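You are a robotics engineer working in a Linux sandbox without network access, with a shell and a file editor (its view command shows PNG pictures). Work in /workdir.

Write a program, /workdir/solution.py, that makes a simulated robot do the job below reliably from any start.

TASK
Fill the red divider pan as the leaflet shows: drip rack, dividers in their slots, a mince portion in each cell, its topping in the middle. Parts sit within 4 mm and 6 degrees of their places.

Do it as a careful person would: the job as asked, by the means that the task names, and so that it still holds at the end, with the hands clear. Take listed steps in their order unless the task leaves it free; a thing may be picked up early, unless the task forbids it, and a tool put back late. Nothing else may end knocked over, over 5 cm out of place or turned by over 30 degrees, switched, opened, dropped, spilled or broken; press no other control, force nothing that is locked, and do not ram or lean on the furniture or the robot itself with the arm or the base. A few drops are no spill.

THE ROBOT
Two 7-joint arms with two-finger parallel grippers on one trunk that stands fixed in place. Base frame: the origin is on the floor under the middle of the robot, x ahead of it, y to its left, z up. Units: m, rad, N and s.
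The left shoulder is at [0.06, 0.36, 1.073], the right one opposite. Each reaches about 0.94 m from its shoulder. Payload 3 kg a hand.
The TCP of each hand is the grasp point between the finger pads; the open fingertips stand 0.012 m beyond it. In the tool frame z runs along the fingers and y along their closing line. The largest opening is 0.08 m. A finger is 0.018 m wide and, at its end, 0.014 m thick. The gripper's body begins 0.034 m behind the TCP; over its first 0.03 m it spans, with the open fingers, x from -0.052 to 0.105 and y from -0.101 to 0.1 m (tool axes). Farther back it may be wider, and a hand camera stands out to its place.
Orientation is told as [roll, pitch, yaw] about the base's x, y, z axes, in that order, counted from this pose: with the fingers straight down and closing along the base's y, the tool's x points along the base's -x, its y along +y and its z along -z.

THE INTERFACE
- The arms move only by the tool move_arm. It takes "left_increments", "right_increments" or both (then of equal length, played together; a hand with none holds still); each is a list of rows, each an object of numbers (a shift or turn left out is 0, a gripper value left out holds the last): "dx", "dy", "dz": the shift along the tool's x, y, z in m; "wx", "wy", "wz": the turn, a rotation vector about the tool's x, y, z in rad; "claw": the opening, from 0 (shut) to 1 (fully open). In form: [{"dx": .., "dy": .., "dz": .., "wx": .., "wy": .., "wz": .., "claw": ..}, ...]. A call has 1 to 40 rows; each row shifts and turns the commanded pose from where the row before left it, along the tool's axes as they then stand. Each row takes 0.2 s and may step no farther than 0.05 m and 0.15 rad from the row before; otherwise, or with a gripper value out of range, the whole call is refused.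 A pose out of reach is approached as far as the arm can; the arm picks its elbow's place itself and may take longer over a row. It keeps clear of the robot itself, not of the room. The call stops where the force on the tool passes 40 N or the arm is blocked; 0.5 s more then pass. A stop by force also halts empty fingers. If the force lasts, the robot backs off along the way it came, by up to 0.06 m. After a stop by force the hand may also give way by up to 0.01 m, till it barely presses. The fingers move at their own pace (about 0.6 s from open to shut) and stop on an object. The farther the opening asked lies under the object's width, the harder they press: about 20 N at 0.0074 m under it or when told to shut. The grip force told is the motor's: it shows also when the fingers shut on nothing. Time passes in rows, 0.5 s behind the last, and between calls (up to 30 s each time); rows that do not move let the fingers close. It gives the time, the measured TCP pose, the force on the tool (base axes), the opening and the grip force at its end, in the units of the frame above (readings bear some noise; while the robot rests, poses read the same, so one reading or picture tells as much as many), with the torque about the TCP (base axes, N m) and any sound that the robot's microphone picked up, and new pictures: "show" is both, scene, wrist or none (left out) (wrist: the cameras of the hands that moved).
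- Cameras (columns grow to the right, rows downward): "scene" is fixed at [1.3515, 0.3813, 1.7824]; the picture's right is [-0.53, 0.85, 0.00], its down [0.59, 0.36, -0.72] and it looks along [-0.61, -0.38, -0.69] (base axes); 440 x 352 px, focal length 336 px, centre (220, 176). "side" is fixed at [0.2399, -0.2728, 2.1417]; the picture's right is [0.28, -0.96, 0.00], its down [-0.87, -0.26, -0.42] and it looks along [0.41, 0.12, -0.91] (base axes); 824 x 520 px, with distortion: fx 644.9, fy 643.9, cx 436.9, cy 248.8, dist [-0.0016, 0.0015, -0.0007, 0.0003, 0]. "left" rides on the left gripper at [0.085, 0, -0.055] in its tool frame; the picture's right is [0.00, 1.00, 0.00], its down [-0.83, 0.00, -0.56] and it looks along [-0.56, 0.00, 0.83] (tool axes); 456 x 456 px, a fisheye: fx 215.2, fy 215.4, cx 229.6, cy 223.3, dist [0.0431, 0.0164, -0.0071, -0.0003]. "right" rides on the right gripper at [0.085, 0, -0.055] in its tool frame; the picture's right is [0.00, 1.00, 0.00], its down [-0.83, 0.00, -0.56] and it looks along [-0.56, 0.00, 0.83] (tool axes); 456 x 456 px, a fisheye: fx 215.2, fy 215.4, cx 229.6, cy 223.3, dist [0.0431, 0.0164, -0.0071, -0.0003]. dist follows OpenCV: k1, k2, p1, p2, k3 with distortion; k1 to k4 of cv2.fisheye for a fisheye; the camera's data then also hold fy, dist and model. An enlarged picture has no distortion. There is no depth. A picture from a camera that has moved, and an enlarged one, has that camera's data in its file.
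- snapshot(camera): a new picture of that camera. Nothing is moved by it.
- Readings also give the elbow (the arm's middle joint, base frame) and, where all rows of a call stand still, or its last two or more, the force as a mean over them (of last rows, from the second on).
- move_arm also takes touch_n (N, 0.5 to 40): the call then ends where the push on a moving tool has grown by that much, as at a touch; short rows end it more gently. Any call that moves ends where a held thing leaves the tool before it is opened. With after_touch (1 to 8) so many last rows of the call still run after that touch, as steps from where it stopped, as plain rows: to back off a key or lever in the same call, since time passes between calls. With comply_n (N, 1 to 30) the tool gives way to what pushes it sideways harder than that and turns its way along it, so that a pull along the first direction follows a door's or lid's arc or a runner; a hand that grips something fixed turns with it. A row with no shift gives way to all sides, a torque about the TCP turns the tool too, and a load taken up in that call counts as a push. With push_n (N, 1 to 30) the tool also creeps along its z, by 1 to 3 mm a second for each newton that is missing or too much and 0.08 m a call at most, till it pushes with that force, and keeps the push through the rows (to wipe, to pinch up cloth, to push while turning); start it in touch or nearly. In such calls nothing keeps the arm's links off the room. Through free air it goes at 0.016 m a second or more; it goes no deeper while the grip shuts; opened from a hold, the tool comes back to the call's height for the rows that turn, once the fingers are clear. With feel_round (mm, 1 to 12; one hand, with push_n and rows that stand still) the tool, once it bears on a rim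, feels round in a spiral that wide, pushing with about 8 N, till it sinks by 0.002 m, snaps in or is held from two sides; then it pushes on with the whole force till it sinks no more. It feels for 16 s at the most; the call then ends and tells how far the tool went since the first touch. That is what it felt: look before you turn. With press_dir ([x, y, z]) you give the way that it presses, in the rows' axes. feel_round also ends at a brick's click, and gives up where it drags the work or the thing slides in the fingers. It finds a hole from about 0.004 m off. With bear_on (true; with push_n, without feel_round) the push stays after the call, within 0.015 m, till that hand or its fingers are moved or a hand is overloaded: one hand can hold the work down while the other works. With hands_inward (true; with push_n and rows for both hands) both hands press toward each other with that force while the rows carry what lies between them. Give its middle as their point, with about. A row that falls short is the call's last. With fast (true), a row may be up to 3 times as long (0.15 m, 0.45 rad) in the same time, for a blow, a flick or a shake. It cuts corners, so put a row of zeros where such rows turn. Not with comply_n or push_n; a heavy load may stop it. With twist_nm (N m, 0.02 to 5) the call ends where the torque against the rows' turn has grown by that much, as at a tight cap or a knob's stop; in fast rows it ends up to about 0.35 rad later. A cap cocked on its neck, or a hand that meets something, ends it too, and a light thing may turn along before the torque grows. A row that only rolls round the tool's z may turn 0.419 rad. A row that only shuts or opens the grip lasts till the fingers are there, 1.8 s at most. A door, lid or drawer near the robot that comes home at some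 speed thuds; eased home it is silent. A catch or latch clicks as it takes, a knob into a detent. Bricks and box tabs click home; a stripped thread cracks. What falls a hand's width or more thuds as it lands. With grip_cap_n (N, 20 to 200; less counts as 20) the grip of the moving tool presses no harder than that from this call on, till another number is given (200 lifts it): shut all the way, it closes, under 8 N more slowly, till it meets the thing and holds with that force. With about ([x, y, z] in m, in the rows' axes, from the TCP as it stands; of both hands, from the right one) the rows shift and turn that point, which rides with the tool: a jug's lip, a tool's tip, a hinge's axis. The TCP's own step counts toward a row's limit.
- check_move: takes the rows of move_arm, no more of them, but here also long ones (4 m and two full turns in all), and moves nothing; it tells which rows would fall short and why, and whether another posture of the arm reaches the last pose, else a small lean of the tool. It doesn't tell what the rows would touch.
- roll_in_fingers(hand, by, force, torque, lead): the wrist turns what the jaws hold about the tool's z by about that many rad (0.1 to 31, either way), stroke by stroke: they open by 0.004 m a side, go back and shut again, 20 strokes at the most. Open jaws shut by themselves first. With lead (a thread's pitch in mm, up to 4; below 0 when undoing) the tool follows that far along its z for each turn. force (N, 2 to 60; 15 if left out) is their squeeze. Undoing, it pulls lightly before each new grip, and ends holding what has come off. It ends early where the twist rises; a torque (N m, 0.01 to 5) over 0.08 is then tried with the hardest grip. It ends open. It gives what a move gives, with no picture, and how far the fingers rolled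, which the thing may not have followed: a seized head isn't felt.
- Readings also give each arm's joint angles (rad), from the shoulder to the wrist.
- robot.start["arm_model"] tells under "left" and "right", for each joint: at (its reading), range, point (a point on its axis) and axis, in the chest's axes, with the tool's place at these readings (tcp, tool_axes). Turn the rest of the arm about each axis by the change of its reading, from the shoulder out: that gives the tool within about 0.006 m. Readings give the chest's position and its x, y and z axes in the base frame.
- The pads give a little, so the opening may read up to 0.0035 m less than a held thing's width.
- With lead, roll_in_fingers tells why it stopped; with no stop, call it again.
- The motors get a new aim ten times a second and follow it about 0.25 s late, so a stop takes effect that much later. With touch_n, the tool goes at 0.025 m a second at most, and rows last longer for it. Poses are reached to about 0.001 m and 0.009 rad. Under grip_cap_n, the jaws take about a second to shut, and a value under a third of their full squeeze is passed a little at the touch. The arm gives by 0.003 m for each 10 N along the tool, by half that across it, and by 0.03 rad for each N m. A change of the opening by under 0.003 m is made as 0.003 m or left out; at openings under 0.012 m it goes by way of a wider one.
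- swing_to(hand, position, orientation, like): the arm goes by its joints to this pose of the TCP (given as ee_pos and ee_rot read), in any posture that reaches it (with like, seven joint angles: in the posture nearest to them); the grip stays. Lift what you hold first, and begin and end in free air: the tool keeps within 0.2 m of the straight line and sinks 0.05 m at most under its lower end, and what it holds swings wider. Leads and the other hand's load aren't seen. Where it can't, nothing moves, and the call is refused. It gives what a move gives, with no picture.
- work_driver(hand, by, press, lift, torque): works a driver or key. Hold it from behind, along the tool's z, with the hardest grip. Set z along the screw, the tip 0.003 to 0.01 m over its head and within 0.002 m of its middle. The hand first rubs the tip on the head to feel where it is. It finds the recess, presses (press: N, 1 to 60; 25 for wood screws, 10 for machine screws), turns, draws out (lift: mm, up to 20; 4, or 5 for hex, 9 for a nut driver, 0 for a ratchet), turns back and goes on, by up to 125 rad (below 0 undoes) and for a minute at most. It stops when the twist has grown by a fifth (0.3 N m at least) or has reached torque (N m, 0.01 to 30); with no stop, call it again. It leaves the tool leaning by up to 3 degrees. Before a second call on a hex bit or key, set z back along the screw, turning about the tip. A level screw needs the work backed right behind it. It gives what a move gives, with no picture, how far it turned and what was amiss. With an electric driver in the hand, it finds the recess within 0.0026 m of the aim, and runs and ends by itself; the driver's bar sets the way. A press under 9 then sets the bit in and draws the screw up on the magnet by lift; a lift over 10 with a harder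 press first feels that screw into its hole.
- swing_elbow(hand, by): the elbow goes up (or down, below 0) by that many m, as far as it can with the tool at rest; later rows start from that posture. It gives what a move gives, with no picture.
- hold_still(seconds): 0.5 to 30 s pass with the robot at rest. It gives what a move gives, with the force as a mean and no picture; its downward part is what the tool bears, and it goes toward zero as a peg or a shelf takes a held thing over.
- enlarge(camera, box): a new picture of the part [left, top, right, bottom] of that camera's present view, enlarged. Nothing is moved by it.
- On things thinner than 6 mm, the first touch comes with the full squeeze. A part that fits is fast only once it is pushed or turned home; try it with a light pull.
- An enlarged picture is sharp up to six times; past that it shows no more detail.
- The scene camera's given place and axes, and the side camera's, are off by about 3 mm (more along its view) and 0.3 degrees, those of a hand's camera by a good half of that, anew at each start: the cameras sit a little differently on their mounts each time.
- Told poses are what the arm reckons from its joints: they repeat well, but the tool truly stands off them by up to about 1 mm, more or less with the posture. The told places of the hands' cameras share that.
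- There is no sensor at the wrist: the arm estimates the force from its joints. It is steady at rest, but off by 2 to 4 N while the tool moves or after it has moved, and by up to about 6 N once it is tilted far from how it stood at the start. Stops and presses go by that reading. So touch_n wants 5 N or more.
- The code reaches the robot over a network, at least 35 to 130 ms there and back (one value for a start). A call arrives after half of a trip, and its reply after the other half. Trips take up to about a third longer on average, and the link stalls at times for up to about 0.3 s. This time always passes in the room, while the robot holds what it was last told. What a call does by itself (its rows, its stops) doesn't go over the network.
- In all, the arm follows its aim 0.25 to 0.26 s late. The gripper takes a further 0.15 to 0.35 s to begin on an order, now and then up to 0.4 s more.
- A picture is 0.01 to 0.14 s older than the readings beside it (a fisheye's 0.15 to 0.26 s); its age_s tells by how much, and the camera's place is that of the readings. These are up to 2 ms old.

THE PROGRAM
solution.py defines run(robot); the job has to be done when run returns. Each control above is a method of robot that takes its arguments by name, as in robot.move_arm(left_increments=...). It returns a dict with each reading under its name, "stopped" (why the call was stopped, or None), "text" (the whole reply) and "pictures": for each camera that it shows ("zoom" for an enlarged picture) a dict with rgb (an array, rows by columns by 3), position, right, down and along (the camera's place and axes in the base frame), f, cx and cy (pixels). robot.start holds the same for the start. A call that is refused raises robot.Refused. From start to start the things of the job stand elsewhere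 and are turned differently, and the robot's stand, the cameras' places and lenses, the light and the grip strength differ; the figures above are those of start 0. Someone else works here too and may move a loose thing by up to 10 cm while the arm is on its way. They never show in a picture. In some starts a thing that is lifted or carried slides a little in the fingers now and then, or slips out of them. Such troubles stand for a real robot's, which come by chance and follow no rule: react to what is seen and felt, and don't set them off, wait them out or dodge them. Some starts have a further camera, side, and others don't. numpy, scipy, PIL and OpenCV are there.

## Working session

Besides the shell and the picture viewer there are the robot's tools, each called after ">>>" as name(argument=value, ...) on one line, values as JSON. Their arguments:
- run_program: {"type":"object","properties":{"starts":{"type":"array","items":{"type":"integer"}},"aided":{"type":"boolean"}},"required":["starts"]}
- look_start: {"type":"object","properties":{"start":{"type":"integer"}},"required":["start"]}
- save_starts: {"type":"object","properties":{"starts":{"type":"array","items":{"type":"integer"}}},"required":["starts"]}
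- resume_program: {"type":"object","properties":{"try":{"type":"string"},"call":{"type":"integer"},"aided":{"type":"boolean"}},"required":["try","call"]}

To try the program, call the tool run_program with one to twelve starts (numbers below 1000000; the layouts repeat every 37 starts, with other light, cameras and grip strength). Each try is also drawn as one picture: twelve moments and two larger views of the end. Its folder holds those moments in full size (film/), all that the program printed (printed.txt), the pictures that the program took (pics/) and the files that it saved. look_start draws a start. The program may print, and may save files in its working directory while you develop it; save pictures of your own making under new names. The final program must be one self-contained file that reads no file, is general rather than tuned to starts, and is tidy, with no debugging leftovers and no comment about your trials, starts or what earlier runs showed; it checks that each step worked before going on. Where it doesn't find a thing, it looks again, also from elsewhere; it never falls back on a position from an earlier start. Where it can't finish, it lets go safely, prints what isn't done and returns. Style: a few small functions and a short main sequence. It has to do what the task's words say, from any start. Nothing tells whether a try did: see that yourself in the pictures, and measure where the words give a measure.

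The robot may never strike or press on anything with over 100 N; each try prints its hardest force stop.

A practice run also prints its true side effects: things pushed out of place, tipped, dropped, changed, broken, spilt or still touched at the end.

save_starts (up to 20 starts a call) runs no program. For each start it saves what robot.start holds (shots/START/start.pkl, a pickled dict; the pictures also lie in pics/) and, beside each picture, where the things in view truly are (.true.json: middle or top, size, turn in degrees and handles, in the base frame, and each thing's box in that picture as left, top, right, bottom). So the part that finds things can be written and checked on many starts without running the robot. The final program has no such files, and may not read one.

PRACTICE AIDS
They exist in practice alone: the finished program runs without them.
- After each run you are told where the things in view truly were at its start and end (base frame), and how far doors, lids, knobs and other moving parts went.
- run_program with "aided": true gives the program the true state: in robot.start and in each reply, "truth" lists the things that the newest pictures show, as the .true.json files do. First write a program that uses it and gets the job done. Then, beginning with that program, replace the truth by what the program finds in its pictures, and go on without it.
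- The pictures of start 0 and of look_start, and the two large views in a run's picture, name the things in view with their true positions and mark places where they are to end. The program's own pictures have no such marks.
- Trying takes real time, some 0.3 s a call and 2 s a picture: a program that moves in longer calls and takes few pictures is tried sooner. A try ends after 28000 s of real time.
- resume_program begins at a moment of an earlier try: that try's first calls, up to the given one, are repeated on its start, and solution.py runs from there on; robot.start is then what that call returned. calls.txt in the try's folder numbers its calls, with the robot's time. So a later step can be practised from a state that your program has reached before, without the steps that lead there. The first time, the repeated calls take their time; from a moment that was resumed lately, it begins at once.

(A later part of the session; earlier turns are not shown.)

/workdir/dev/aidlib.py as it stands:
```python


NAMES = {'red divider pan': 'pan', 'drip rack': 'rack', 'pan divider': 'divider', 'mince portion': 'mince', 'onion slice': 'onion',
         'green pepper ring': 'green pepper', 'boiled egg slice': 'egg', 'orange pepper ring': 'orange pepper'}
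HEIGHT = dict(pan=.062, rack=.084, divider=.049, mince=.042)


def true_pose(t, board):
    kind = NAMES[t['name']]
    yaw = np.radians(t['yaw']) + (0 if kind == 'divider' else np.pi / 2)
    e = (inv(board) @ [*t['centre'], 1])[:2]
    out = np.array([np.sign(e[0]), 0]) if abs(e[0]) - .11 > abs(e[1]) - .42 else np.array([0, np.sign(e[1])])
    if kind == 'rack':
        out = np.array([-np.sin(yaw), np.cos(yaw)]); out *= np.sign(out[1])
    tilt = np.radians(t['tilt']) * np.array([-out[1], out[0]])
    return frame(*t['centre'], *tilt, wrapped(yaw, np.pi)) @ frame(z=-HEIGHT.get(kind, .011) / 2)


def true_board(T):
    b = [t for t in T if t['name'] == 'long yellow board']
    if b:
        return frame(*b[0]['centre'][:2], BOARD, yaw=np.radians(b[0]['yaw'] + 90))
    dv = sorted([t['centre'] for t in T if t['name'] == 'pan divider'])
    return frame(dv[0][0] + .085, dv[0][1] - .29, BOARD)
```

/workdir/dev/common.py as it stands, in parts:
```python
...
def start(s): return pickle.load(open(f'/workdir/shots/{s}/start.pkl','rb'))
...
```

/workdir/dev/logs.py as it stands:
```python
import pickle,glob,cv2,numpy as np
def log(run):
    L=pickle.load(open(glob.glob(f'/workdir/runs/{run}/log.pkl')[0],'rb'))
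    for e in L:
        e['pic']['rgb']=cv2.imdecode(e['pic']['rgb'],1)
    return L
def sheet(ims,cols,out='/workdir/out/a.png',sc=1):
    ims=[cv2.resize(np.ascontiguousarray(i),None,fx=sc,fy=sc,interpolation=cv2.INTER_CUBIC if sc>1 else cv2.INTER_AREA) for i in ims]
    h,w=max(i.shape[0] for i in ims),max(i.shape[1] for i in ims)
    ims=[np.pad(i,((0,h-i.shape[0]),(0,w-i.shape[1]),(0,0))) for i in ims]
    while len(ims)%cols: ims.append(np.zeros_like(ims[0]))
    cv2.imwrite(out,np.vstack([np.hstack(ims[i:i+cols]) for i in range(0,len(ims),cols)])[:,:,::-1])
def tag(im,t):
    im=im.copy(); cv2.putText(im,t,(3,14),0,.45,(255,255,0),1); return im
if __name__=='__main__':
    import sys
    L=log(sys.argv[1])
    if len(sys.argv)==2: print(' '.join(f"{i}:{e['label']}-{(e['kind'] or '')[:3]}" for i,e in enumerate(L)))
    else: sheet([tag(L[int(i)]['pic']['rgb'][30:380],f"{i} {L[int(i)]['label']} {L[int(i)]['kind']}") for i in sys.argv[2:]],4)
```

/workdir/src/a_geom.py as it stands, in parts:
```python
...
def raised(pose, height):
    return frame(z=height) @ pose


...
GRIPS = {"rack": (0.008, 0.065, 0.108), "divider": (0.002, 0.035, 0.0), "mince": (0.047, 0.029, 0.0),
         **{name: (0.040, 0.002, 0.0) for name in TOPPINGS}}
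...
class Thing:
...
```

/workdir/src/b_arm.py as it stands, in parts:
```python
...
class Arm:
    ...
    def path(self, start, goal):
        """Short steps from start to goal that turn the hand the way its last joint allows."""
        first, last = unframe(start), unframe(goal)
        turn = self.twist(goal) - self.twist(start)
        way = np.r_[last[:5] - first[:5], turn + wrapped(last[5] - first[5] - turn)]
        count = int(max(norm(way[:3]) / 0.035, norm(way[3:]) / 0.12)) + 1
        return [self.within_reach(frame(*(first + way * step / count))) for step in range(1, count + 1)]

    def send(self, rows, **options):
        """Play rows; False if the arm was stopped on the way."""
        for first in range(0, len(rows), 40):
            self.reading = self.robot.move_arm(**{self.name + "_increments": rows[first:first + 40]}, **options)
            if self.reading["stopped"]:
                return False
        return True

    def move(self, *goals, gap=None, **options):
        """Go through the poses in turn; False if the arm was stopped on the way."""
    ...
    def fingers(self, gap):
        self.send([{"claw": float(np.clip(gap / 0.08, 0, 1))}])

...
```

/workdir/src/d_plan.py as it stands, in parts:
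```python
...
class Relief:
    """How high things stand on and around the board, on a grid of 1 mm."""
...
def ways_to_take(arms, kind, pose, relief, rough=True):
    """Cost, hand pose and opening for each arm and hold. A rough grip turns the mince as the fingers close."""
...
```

```bash
cd /workdir; python - <<'E'
import sys; sys.path.insert(0,'dev')
from logs import *
L=log('012_start12'); ims=[]
for i in (58,62,66):
    e=L[i]; ims.append(tag(e['pic']['rgb'][150:370,120:340],f'{i}')); print([(t['centre'],t['tilt'],t['size'],t['foot_top_z']) for t in e['truth'] if 'onion' in t['name']],e['pose'][:3,3])
k=[i for i,e in enumerate(L) if e['kind']=='egg' and e['label']=='pre']; ims.append(tag(L[k[0]]['pic']['rgb'][150:370,120:340],'egg'))
L=log('012_start4')
k=[i for i,e in enumerate(L) if e['kind']=='mince'][-5:]
for i in k[1:]: ims.append(tag(L[i]['pic']['rgb'][130:350,120:340],L[i]['label']))
sheet(ims,4,sc=1.7)
E
cat > dev/t_grip.py <<'E'


def run(robot):
    arm = Arm(robot, 'right', -1)
    T = robot.start['truth']; T = T['things'] if isinstance(T, dict) else T
    board = true_board(T); out = open('notes.txt', 'w')
    th = [Thing(NAMES[t['name']], true_pose(t, board)) for t in T if t['name'] in NAMES]
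    for kind in ('mince', 'onion', 'orange pepper'):
        c = [(ways_to_take([arm], kind, t.pose, Relief(board, [u for u in th if u is not t]), False), t) for t in th if t.kind == kind]
        (cost, poses, gaps), t = min(c, key=lambda c: c[0][0].min()); G = poses[0, cost.argmin()]; w = GRIPS[kind][0]
        arm.move(raised(arm.pose, .03), raised(G, .12), G, gap=w + .014)
        for mode in ('direct', 'staged', 'ramp', 'd1.5', 'd4', 'cap', 'capshut'):
            o = []
            for k in range(6 if mode != 'capshut' else 2):
                arm.fingers(w + .012)
                if mode == 'staged': arm.fingers(w + .002)
                if mode == 'ramp': arm.send([{'claw': (w - .0025 + .0031 * j) / .08} for j in (3, 3, 2, 2, 1, 1, 0, 0)])
                elif mode == 'cap': arm.send([{'claw': (w - .0025) / .08}], grip_cap_n=20)
                elif mode == 'capshut': arm.send([{'claw': 0}], grip_cap_n=20)
                else: arm.fingers(w - {'d1.5': .0015, 'd4': .004}.get(mode, .0025))
                a = f'{arm.gap*1e3:.1f}/{arm.squeeze}'; q = arm.squeeze
                arm.send([{}] * 3); o.append(a + (f'>{arm.gap*1e3:.1f}/{arm.squeeze}' if abs(arm.squeeze - q) > 1.5 else ''))
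            print(kind[:3], mode, *o, file=out, flush=True)
        arm.send([{'claw': (w + .012) / .08}], grip_cap_n=200); arm.move(raised(G, .1))
E
cat src/a_geom.py src/b_arm.py src/d_plan.py dev/aidlib.py dev/t_grip.py > solution.py
```

```text
[([0.507, 0.046, 0.927], 0, [0.04, 0.04, 0.011], [0.922, 0.933])] [0.5065 0.0461 0.9705]
[([0.507, 0.046, 0.927], 0, [0.04, 0.04, 0.011], [0.922, 0.933])] [0.5071 0.0458 0.9708]
[([0.507, 0.045, 0.927], 0, [0.04, 0.04, 0.011], [0.922, 0.933])] [0.507  0.0441 0.9715]
```

View /workdir/out/a.png

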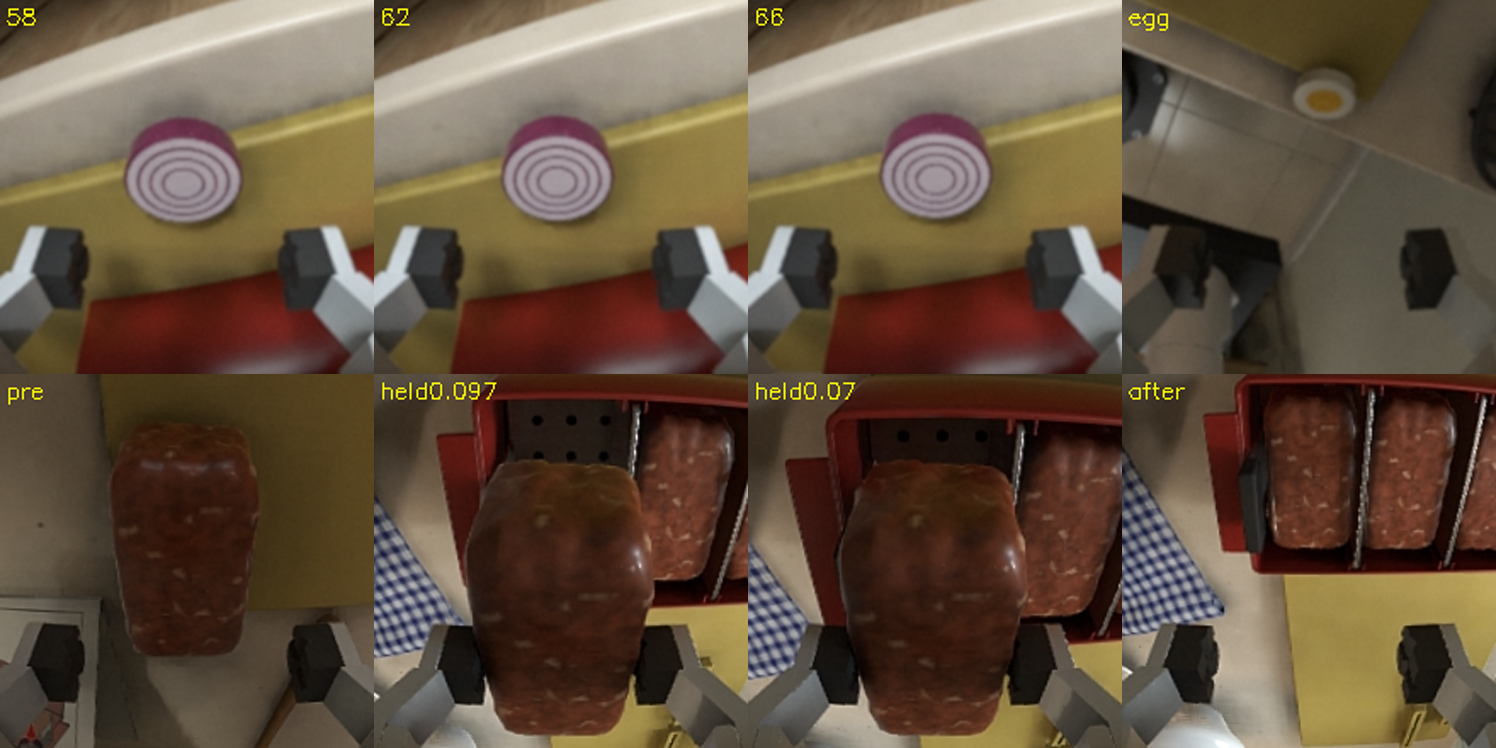

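>>> run_program(starts=[12], aided=true)

```text
start 12: the program ran to its end; ended at 481 s after 369 calls; force stops 0; side effects: none; picture: runs/013_start12/film.png
truly, at the start (base frame, m): red divider pan middle [0.64, 0.085, 0.953], turned -90.0 degrees; drip rack middle [0.693, 0.412, 0.961], turned 72.0 degrees; pan divider middle [0.573, 0.415, 0.946], turned -90.0 degrees; pan divider middle [0.573, 0.28, 0.946], turned -90.0 degrees; pan divider middle [0.53, 0.35, 0.946], turned -90.0 degrees; mince portion middle [0.665, -0.102, 0.943], turned -88.0 degrees; onion slice middle [0.507, 0.046, 0.927], turned 42.0 degrees; mince portion middle [0.665, -0.178, 0.943], turned -93.0 degrees; green pepper ring middle [0.567, -0.128, 0.927], turned -156.0 degrees; mince portion middle [0.717, -0.267, 0.943], turned 148.0 degrees; boiled egg slice middle [0.5, -0.324, 0.925], turned 36.0 degrees; mince portion middle [0.611, -0.326, 0.943], turned -94.0 degrees; orange pepper ring middle [0.542, -0.199, 0.927], turned 168.0 degrees; long yellow board middle [0.615, 0.06, 0.922], turned -90.0 degrees; trivet middle [0.575, -0.53, 0.919], turned -85.0 degrees
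truly, at the end (base frame, m): red divider pan middle [0.64, 0.085, 0.953], turned -90.0 degrees; drip rack middle [0.693, 0.413, 0.961], turned 72.0 degrees; pan divider middle [0.573, 0.415, 0.946], turned -90.0 degrees; pan divider middle [0.573, 0.28, 0.946], turned -90.0 degrees; pan divider middle [0.53, 0.35, 0.946], turned -90.0 degrees; mince portion middle [0.665, -0.102, 0.943], turned -88.0 degrees; onion slice middle [0.508, 0.045, 0.927], turned 42.0 degrees; mince portion middle [0.665, -0.178, 0.943], turned -93.0 degrees; green pepper ring middle [0.567, -0.128, 0.927], turned -156.0 degrees; mince portion middle [0.717, -0.267, 0.943], turned 148.0 degrees; boiled egg slice middle [0.497, -0.324, 0.924], turned 35.0 degrees; mince portion middle [0.611, -0.327, 0.943], turned -94.0 degrees; orange pepper ring middle [0.542, -0.199, 0.927], turned 171.0 degrees; long yellow board middle [0.615, 0.06, 0.922], turned -90.0 degrees; trivet middle [0.575, -0.53, 0.919], turned -85.0 degrees; wooden spatula middle [0.89, -0.26, 0.916], turned -6.0 degrees
```

```bash
cd /workdir; cat runs/013*/notes.txt
```

```text
min direct 45.6/6.4 45.6/5.3 45.9/4.9 42.9/34.5>45.1/4.5 45.1/4.0 42.4/32.0
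min staged 45.1/3.3 45.1/3.7 45.1/3.2 45.1/4.4 42.4/32.3 45.1/3.5
min ramp 45.1/3.9 45.1/3.9 45.1/3.5 44.3/6.9 45.1/3.3 45.1/3.7
min d1.5 45.6/1.6 45.9/1.5 44.6/7.0 45.9/1.1 45.9/1.1 45.6/1.8
min d4 44.3/7.5 44.8/5.5 44.3/6.7 43.5/14.5>44.6/6.3 44.3/7.8 44.0/9.8>44.6/6.4
min cap 46.7/0.0>44.8/5.5 44.8/4.7 47.0/0.2>44.8/4.6 44.3/8.3 45.1/3.3 44.3/7.2
min capshut 43.2/18.8 43.2/18.2
oni direct 38.3/5.8 38.6/4.8 38.6/4.9 38.6/4.0 38.6/4.6 38.6/4.3
oni staged 38.6/4.3 38.6/4.3 38.6/3.4 38.6/4.4 38.6/4.3 38.6/4.5
oni ramp 38.6/4.4 38.6/3.8 38.6/4.5 38.6/4.0 38.6/4.4 38.6/4.1
oni d1.5 34.6/25.0>38.1/0.0 38.1/0.1 38.1/0.1 38.1/0.0 38.1/0.0 38.1/0.1
oni d4 37.0/3.6 37.0/4.3 37.0/3.7 37.0/4.5 37.0/3.8 37.0/4.0
oni cap 37.3/2.0 37.5/1.7 37.3/3.1 37.5/1.5 37.3/2.6 37.5/0.9
oni capshut 34.8/19.6 35.1/17.2
ora direct 36.7/6.9 37.8/0.0 37.8/0.1 37.8/0.1 37.8/0.1 37.8/0.0
ora staged 37.8/0.1 37.8/0.0 37.8/0.2 37.8/0.1 37.8/0.1 37.8/0.0
ora ramp 37.8/0.1 37.5/0.9 37.5/0.4 37.8/0.2 37.8/0.0 37.8/0.1
ora d1.5 38.6/0.1 38.6/0.1 38.6/0.0 38.6/0.1 38.6/0.0 38.6/0.1
ora d4 36.7/4.4 36.7/4.1 36.7/4.2 36.7/3.9 36.7/3.8 36.7/4.3
ora cap 37.3/2.0 37.8/0.1 40.0/0.0>37.3/2.0 37.5/1.0 37.5/0.8 37.5/0.8
ora capshut 35.1/18.2 35.1/17.6
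```

```bash
cd /workdir; python - <<'E'
import sys; sys.path.insert(0,'dev')
from logs import *
ims=[]
for s in (2,4,7,9,14,17,21,31):
    L=log(f'012_start{s}'); k=[i for i,e in enumerate(L) if e['kind']=='divider']
    for j in (5,6,7): ims.append(tag(L[k[j]]['pic']['rgb'][110:360,185:275],f'{s}'+L[k[j]]['label'][:3]))
sheet(ims,12,sc=1.7)
E
```

```text
(no output)
```

View /workdir/out/a.png

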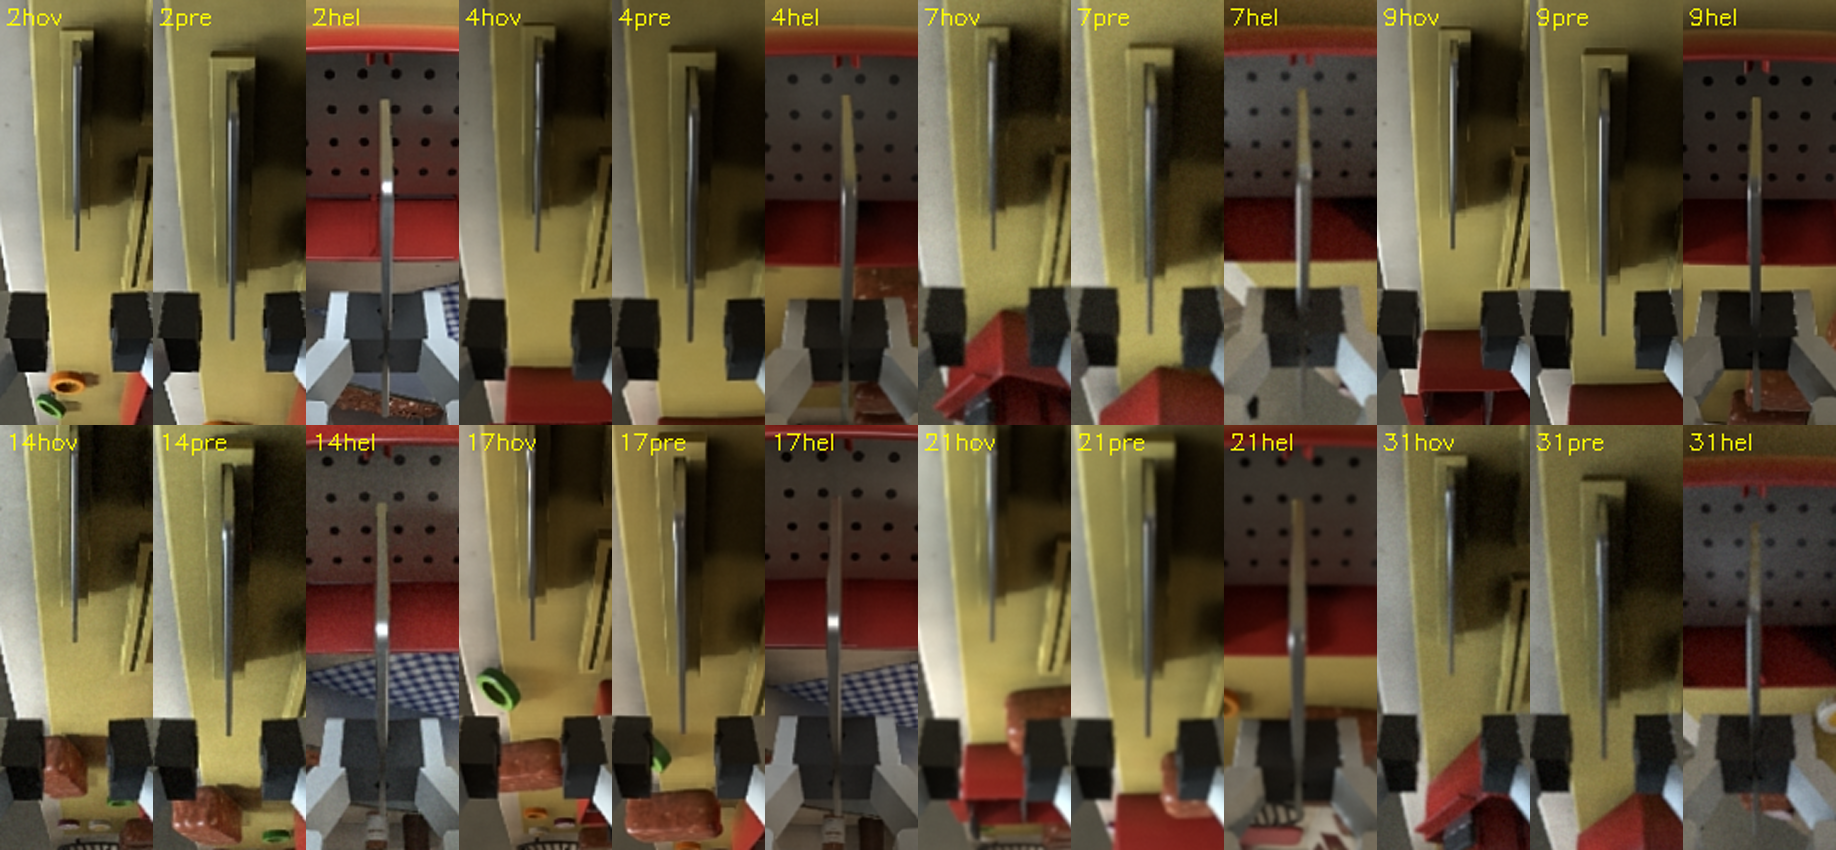

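```bash
cd /workdir && ls -la . src dev && wc -l src/* dev/* && cat src/a_geom.py
```

```text
.:
total 56
drwxr-xr-x  9 agent agent  4096 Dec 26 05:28 .
drwxr-xr-x 22 root  root   4096 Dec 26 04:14 ..
drwxr-xr-x  2 agent agent  4096 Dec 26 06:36 dev
drwxr-xr-x  2 agent agent  4096 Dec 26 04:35 out
drwxr-xr-x  2 agent agent  4096 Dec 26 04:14 pics
drwxr-xr-x 26 agent agent  4096 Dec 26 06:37 runs
drwxr-xr-x 42 agent agent  4096 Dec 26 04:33 shots
-rw-r--r--  1 agent agent 17975 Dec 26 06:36 solution.py
drwxr-xr-x  2 agent agent  4096 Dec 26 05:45 src
drwxr-xr-x  3 agent agent  4096 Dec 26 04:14 start0

dev:
total 68
drwxr-xr-x 2 agent agent 4096 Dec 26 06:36 .
drwxr-xr-x 9 agent agent 4096 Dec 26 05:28 ..
-rw-r--r-- 1 agent agent 2973 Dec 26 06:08 aid1.py
-rw-r--r-- 1 agent agent 1152 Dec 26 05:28 aidlib.py
-rw-r--r-- 1 agent agent 2790 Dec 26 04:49 base.py
-rw-r--r-- 1 agent agent 1620 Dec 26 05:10 cal.py
-rw-r--r-- 1 agent agent 2340 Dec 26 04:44 common.py
-rw-r--r-- 1 agent agent  176 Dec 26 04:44 d005.npy
-rw-r--r-- 1 agent agent  176 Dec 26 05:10 d007.npy
-rw-r--r-- 1 agent agent 1085 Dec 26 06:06 logs.py
-rw-r--r-- 1 agent agent 4297 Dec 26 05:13 meas.py
-rw-r--r-- 1 agent agent  564 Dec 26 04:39 mont.py
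-rw-r--r-- 1 agent agent 1360 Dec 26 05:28 plantest.py
-rw-r--r-- 1 agent agent 1512 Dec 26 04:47 reach.py
-rw-r--r-- 1 agent agent 1631 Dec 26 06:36 t_grip.py
-rw-r--r-- 1 agent agent 1153 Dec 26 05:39 t_off.py

src:
total 32
drwxr-xr-x 2 agent agent 4096 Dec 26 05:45 .
drwxr-xr-x 9 agent agent 4096 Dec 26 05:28 ..
-rw-r--r-- 1 agent agent 4010 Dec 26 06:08 a_geom.py
-rw-r--r-- 1 agent agent 3600 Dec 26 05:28 b_arm.py
-rw-r--r-- 1 agent agent 7582 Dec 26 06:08 d_plan.py
-rw-r--r-- 1 agent agent 6594 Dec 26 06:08 e_job.py
   98 src/a_geom.py
   85 src/b_arm.py
  140 src/d_plan.py
  129 src/e_job.py
   62 dev/aid1.py
   24 dev/aidlib.py
   48 dev/base.py
   29 dev/cal.py
   49 dev/common.py
    1 dev/d005.npy
    1 dev/d007.npy
   19 dev/logs.py
   61 dev/meas.py
    9 dev/mont.py
   20 dev/plantest.py
   28 dev/reach.py
   24 dev/t_grip.py
   20 dev/t_off.py
  847 total
"""Fill the divider pan as the leaflet shows: rack, dividers, mince, toppings.

Poses are 4x4 matrices in the base frame. A thing's frame lies in the middle of its underside, with y along the
line on which the fingers close. A hand's frame lies in the TCP, with z up the fingers and y along their closing line.
"""
from functools import lru_cache
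from itertools import product

import cv2
import numpy as np
from numpy.linalg import inv, norm
from scipy import ndimage
from scipy.spatial.transform import Rotation

MM = 0.001
COUNTER, BOARD = 0.910, 0.922
BOARD_HALF = np.array([0.11, 0.42])
HOLDERS = [(-0.042, 0.22), (-0.085, 0.29), (-0.042, 0.355)]  # the dividers' stands on the board
PITCH = 0.055  # from cell to cell
TOPPINGS = ["onion", "green pepper", "egg", "orange pepper"]  # from left to right on the leaflet


# ---------------------------------------------------------------- poses and shapes

def frame(x=0.0, y=0.0, z=0.0, roll=0.0, pitch=0.0, yaw=0.0):
    """The pose that is turned by yaw, then tipped by the level rotation vector (roll, pitch)."""
    pose = np.eye(4)
    tip, turn = (cv2.Rodrigues(np.array(vector, float))[0] for vector in ((roll, pitch, 0), (0, 0, yaw)))
    pose[:3, :3] = tip @ turn
    pose[:3, 3] = x, y, z
    return pose


def unframe(pose):
    """The six numbers that frame() makes this pose of."""
    up, turn = pose[:3, 2], pose[:3, :3]
    tip = np.array([-up[1], up[0]]) / np.sinc(np.arccos(np.clip(up[2], -0.999, 1)) / np.pi)
    return np.r_[pose[:3, 3], tip, np.arctan2(turn[1, 0] - turn[0, 1], turn[0, 0] + turn[1, 1])]


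def raised(pose, height):
    return frame(z=height) @ pose


def apply(pose, points):
    return points @ np.swapaxes(pose[..., :3, :3], -1, -2) + pose[..., None, :3, 3]


def wrapped(angle, period=2 * np.pi):
    return (angle + period / 2) % period - period / 2


def box(xs, ys, zs):
    """The corners of a box whose limits are given in mm."""
    return np.array(list(product(xs, ys, zs)), float) * MM


def rounded(half_x, half_y, corner, levels):
    """An upright body with rounded corners; levels holds its (height, inset) pairs, all in mm."""
    angle = (np.arange(32) + 0.5) * np.pi / 16
    ring = np.c_[np.cos(angle), np.sin(angle)]
    core = np.sign(ring) * (half_x - corner, half_y - corner)
    return np.vstack([np.c_[core + ring * (corner - inset), np.full(32, z)] for z, inset in levels]) * MM


def mirrored(*parts):
    return [part * (side, side, 1) for part in parts for side in (1, -1)]


SLICE = [rounded(20, 20, 20, [(0, 0.7), (1, 0), (10, 0), (11, 0.7)])]
SHAPES = {  # convex parts
    "pan": mirrored(box((53, 56), (-116, 116), (0, 61)), box((-56, 56), (113, 116), (0, 61)),
                    box((-40, 40), (116, 132), (58, 61))),
    "rack": [box((-46.5, 46.5), (-110, 110), (7, 9))] + mirrored(box((-20.5, 20.5), (104, 112), (64, 84))),
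    "divider": [np.vstack([box((-50, 50), (-1, 1), (0,)), box((-52, 52), (-1, 1), (49,))])],
    "mince": [rounded(45, 23.5, 8, [(0, 6), (2, 2), (8, 0), (34, 0), (40, 2), (42, 6)])],
    **{name: SLICE for name in TOPPINGS},
}
# The width between the pads, the height of the fingertips and the grip's distance from the middle.
GRIPS = {"rack": (0.008, 0.065, 0.108), "divider": (0.002, 0.035, 0.0), "mince": (0.047, 0.029, 0.0),
         **{name: (0.040, 0.002, 0.0) for name in TOPPINGS}}


def hand_parts(gap):
    """The hand's convex parts: fingers, body, wrist, the box beside it and the camera."""
    y = gap / 2 / MM
    finger = np.vstack([box((-9, 9), (y, y + 14.5), (-12.5,)), box((-10, 10), (y, y + 26), (21,))])
    return mirrored(finger, box((-11, 11), (y + 10, y + 26), (21, 33))) + [
        box((-20, 20), (-104, 104), (32, 105)), box((-45, 45), (-45, 45), (108, 200)),
        box((28, 54), (-13, 13), (44, 80)), box((-108, -72), (-13, 13), (44, 82))]


class Thing:
    def __init__(self, kind, pose):
        self.kind, self.pose = kind, pose

    def parts(self):
        return [apply(self.pose, part) for part in SHAPES[self.kind]]
```

```bash
cd /workdir && cat src/b_arm.py src/d_plan.py
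```

```text
# ---------------------------------------------------------------- the arms

class Arm:
    REACH = 0.715  # from the shoulder to the wrist
    TWIST = 2.6  # the last joint's travel to either side

    def __init__(self, robot, name, side):
        self.robot, self.name, self.side = robot, name, side
        self.shoulder = np.array([0.06, 0.36 * side, 1.073])
        self.reading = robot.start

    @property
    def pose(self):
        pose = frame(*self.reading[self.name + "_ee_pos"])
        pose[:3, :3] = Rotation.from_euler("xyz", self.reading[self.name + "_ee_rot"]).as_matrix()
        return pose

    @property
    def gap(self):
        return self.reading[self.name + "_finger_gap"]

    @property
    def squeeze(self):
        return self.reading[self.name + "_grasp_force"]

    def span(self, poses):
        """How far the wrist has to be from the shoulder for these poses of the hand."""
        up = poses[..., :3, 2]
        way = poses[..., :3, 3] + 0.207 * up - self.shoulder
        along = (way * up).sum(-1)
        return np.hypot(along, norm(way - along[..., None] * up, axis=-1) - 0.088)

    def twist(self, poses):
        """How far the last joint stands from the middle of its travel."""
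        way = poses[..., :3, 3] + 0.207 * poses[..., :3, 2] - self.shoulder
        yaw = np.arctan2(poses[..., 1, 0] - poses[..., 0, 1], poses[..., 0, 0] + poses[..., 1, 1])
        return wrapped(yaw - np.arctan2(way[..., 1], way[..., 0]) + self.side * np.pi / 4)

    def within_reach(self, pose):
        """The pose, drawn toward the shoulder as far as need be."""
        pose = pose.copy()
        while self.span(pose) > self.REACH:
            way = pose[:2, 3] - self.shoulder[:2]
            pose[:2, 3] -= way / norm(way) * MM
        return pose

    def path(self, start, goal):
        """Short steps from start to goal that turn the hand the way its last joint allows."""
        first, last = unframe(start), unframe(goal)
        turn = self.twist(goal) - self.twist(start)
        way = np.r_[last[:5] - first[:5], turn + wrapped(last[5] - first[5] - turn)]
        count = int(max(norm(way[:3]) / 0.035, norm(way[3:]) / 0.12)) + 1
        return [self.within_reach(frame(*(first + way * step / count))) for step in range(1, count + 1)]

    def send(self, rows, **options):
        """Play rows; False if the arm was stopped on the way."""
        for first in range(0, len(rows), 40):
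            self.reading = self.robot.move_arm(**{self.name + "_increments": rows[first:first + 40]}, **options)
            if self.reading["stopped"]:
                return False
        return True

    def move(self, *goals, gap=None, **options):
        """Go through the poses in turn; False if the arm was stopped on the way."""
        poses = [self.pose]
        for goal in goals:
            poses += self.path(poses[-1], self.within_reach(goal))
        rows = []
        for before, after in zip(poses, poses[1:]):
            step = inv(before) @ after
            numbers = np.r_[step[:3, 3], Rotation.from_matrix(step[:3, :3]).as_rotvec()] * (-1, 1, -1, -1, 1, -1)
            rows.append(dict(zip(("dx", "dy", "dz", "wx", "wy", "wz"), numbers.tolist())))
        if gap is not None:
            rows[0]["claw"] = gap / 0.08
        return self.send(rows, **options)

    def fingers(self, gap):
        self.send([{"claw": float(np.clip(gap / 0.08, 0, 1))}])

    def picture(self):
        """The hand camera's picture, once the arm has come to rest."""
        self.send([{}] * 5, show="wrist")
        return self.reading["pictures"][self.name]


# ---------------------------------------------------------------- planning grips

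@lru_cache
def hand_points(gap):
    """Points all over the hand's undersides and flanks."""
    points = []
    for part in hand_parts(gap):
        low, high = part[part[:, 2] == part[:, 2].min()], part[part[:, 2] == part[:, 2].max()]
        for share in (0, 0.15, 0.4, 0.7, 1):
            level = low + share * (high - low)
            xs, ys = (np.linspace(a, b, int((b - a) / 0.006) + 2) for a, b in zip(level.min(0)[:2], level.max(0)[:2]))
            flank = share > 0 and np.ptp(xs) > 0.023
            points += product(xs[[0, -1]] if flank else xs, ys, level[:1, 2])
    return np.array(points)


class Relief:
    """How high things stand on and around the board, on a grid of 1 mm."""
    CORNER, SIZE = np.array([0.3, -0.6]), (900, 1500)

    def __init__(self, board, things):
        self.board = board
        heights = np.full(self.SIZE, COUNTER, np.float32)
        parts = [apply(board, box((-110, 110), (-420, 420), (0,)))]
        parts += [apply(board @ frame(x, y), box((-8, 8), (-58, 58), (12,))) for x, y in HOLDERS]
        parts += [part for thing in things for part in thing.parts()]
        for part in sorted(parts, key=lambda part: part[:, 2].max()):
            outline = cv2.convexHull(np.column_stack(self.cells(part)[::-1]).astype(np.int32))
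            cv2.fillConvexPoly(heights, outline, part[:, 2].max())
        self.grown = np.stack([cv2.dilate(heights, cv2.getStructuringElement(cv2.MORPH_ELLIPSE, (2 * mm + 1,) * 2))
                               for mm in (0, 3, 7)])

    def cells(self, points):
        cells = np.clip(np.rint((points[..., :2] - self.CORNER) / MM), 0, np.subtract(self.SIZE, 1)).astype(int)
        return cells[..., 0], cells[..., 1]

    def overlap(self, points):
        """How far the points would have to rise to be clear of things by 0, by 3 and by 7 mm all round."""
        rows, columns = self.cells(points)
        return np.maximum((self.grown[:, rows, columns] - points[..., 2]).max(-1), 0)

    def risk(self, points):
        """How deep the points reach behind and beside the board, where other kitchen things stand."""
        local = apply(inv(self.board), points[..., ::5, :])
        outside = np.maximum(local[..., 0] - BOARD_HALF[0], abs(local[..., 1]) - BOARD_HALF[1])
        return np.maximum(np.minimum(2 * (outside - 0.03), 0.2) - local[..., 2], 0).max(-1)


def holds(kind):
    """The ways to hold a thing, as poses of the hand in its frame: leaning more or less about the closing line."""
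    _, tips, offset = GRIPS[kind]
    leans = np.radians([0, 10, -10, 20, -20, 30, -30, 40, -40, 50, -50])
    return np.array([frame(0, y, tips + 0.0125 * np.cos(lean) + 0.009 * abs(np.sin(lean)), pitch=lean)
                     for y in {offset, -offset} for lean in leans])


def turns(kind, skew=0.0, roll=0.0):
    """The turns under which a thing looks the same, each followed by a misfit about the grip."""
    count = 24 if kind in TOPPINGS else 2
    lift = frame(z=GRIPS[kind][1])
    return np.array([lift @ frame(yaw=2 * np.pi * k / count + skew) @ frame(roll=roll) @ inv(lift)
                     for k in range(count)])


def effort(arms, poses, rise):
    """For each arm, what it costs to come straight down by rise into these poses; infinite out of reach."""
    above = poses.copy()
    above[..., 2, 3] += rise
    lean, costs = np.arccos(np.clip(poses[..., 2, 2], -1, 1)), []
    for arm in arms:
        span, twist = np.maximum(arm.span(poses), arm.span(above)), abs(arm.twist(poses))
        cost = 4 * lean ** 2 + 0.1 * twist ** 2 + 3 * (np.maximum(span - 0.675, 0) / 0.04) ** 2
        costs.append(np.where((span < arm.REACH) & (twist < arm.TWIST) & (lean < 0.9), cost, np.inf))
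    return np.array(costs)


def cheapest(options):
    """From (costs[arm, hold, turn], poses[hold, turn], opening) options, the best three for each arm and hold."""
    costs = np.concatenate([cost for cost, _, _ in options], 2)
    poses = np.concatenate([pose for _, pose, _ in options], 1)
    gaps = np.concatenate([np.full(cost.shape[2], gap) for cost, _, gap in options])
    best = costs.argmin(2)
    return costs.min(2), poses[np.arange(len(poses)), best], gaps[best]


def ways_to_take(arms, kind, pose, relief, rough=True):
    """Cost, hand pose and opening for each arm and hold. A rough grip turns the mince as the fingers close."""
    misfits = product((0, 0.3, -0.3, 0.6, -0.6), (0, 0.15, -0.15, 0.4, -0.4)) if rough and kind == "mince" else [(0, 0)]
    options = []
    for (skew, roll), (spare, price) in product(misfits, ((0.016, 0), (0.007, 1))):
        gap = min(GRIPS[kind][0] / np.cos(skew) + 0.018 * abs(np.tan(skew)) + 0.02 * abs(roll) + spare, 0.08)
        poses = pose @ turns(kind, skew, roll) @ holds(kind)[:, None]
        points = apply(poses, hand_points(gap))
        touching, close, near = relief.overlap(points)
        cost = 100 * (touching > 0) + 1000 * touching + 2 * (close > 0) + (near > 0) + 30 * relief.risk(points)
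        options.append((effort(arms, poses, 0.035) + cost + price + 16 * abs(skew) + 40 * abs(roll), poses, gap))
    return cheapest(options)


def ways_to_put(arms, kind, goal, relief, grips=None):
    """Cost, hand pose and opening for each arm and hold, with the hand as low as it can go over the goal."""
    grips, gap, options = holds(kind) if grips is None else grips, GRIPS[kind][0] + 0.008, []
    for roll in (0, 0.08, -0.08) if kind == "mince" else (0,):
        poses = goal @ turns(kind, roll=roll) @ grips[:, None]
        points = apply(poses, hand_points(gap)) - (0, 0, MM)
        _, drop, close = relief.overlap(points)
        poses[..., 2, 3] += drop
        cost = (200 if kind == "mince" else 500) * drop + (close > drop + MM) + 30 * relief.risk(points)
        rise = np.maximum(BOARD + 0.068 - goal[2, 3] - drop, 0.01)
        options.append((effort(arms, poses, rise) + cost + 25 * abs(roll), poses, gap))
    return cheapest(options)


def stopovers(kind, relief):
    """Free places on the board, those first that lie nearest to both shoulders."""
    footprint = np.array(list(product(np.linspace(-1, 1, 13), np.linspace(-1, 1, 9), [1])))
    footprint = footprint * (*SHAPES[kind][0].max(0)[:2], MM)
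    places = np.array([relief.board @ frame(x, y, yaw=yaw) for x, y, yaw in product(
        np.arange(-0.08, 0.09, 0.02), np.arange(-0.38, 0.39, 0.02),
        np.arange(6 if kind == "mince" else 1) * np.pi / 6)])
    points = apply(places, footprint)
    on_board = (abs(apply(inv(relief.board), points)[..., :2]) < BOARD_HALF - 0.003).all((1, 2))
    places = places[on_board & (relief.overlap(points)[2] == 0)]
    return places[np.argsort(np.hypot(places[:, 0, 3] - 0.06, abs(places[:, 1, 3]) + 0.36))]


def route(arms, kind, pose, goal, relief):
    """The cost of getting a thing to its goal, and its next stop: the goal, or a stopover that suits an arm better."""
    take, put = ways_to_take(arms, kind, pose, relief)[0], ways_to_put(arms, kind, goal, relief)[0]
    routes = [((take + put).min(), goal)]
    if routes[0][0] > take.min() + put.min() + 5 and kind not in ("rack", "divider"):
        for place in stopovers(kind, relief)[:120:3]:
            first = take + ways_to_put(arms, kind, place, relief)[0]
            second = ways_to_take(arms, kind, place, relief, rough=False)[0] + put
            routes.append((first.min() + second.min() + 4, place))
            if routes[-1][0] < take.min() + put.min() + 6:
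                break
    return min(routes, key=lambda option: option[0])
```

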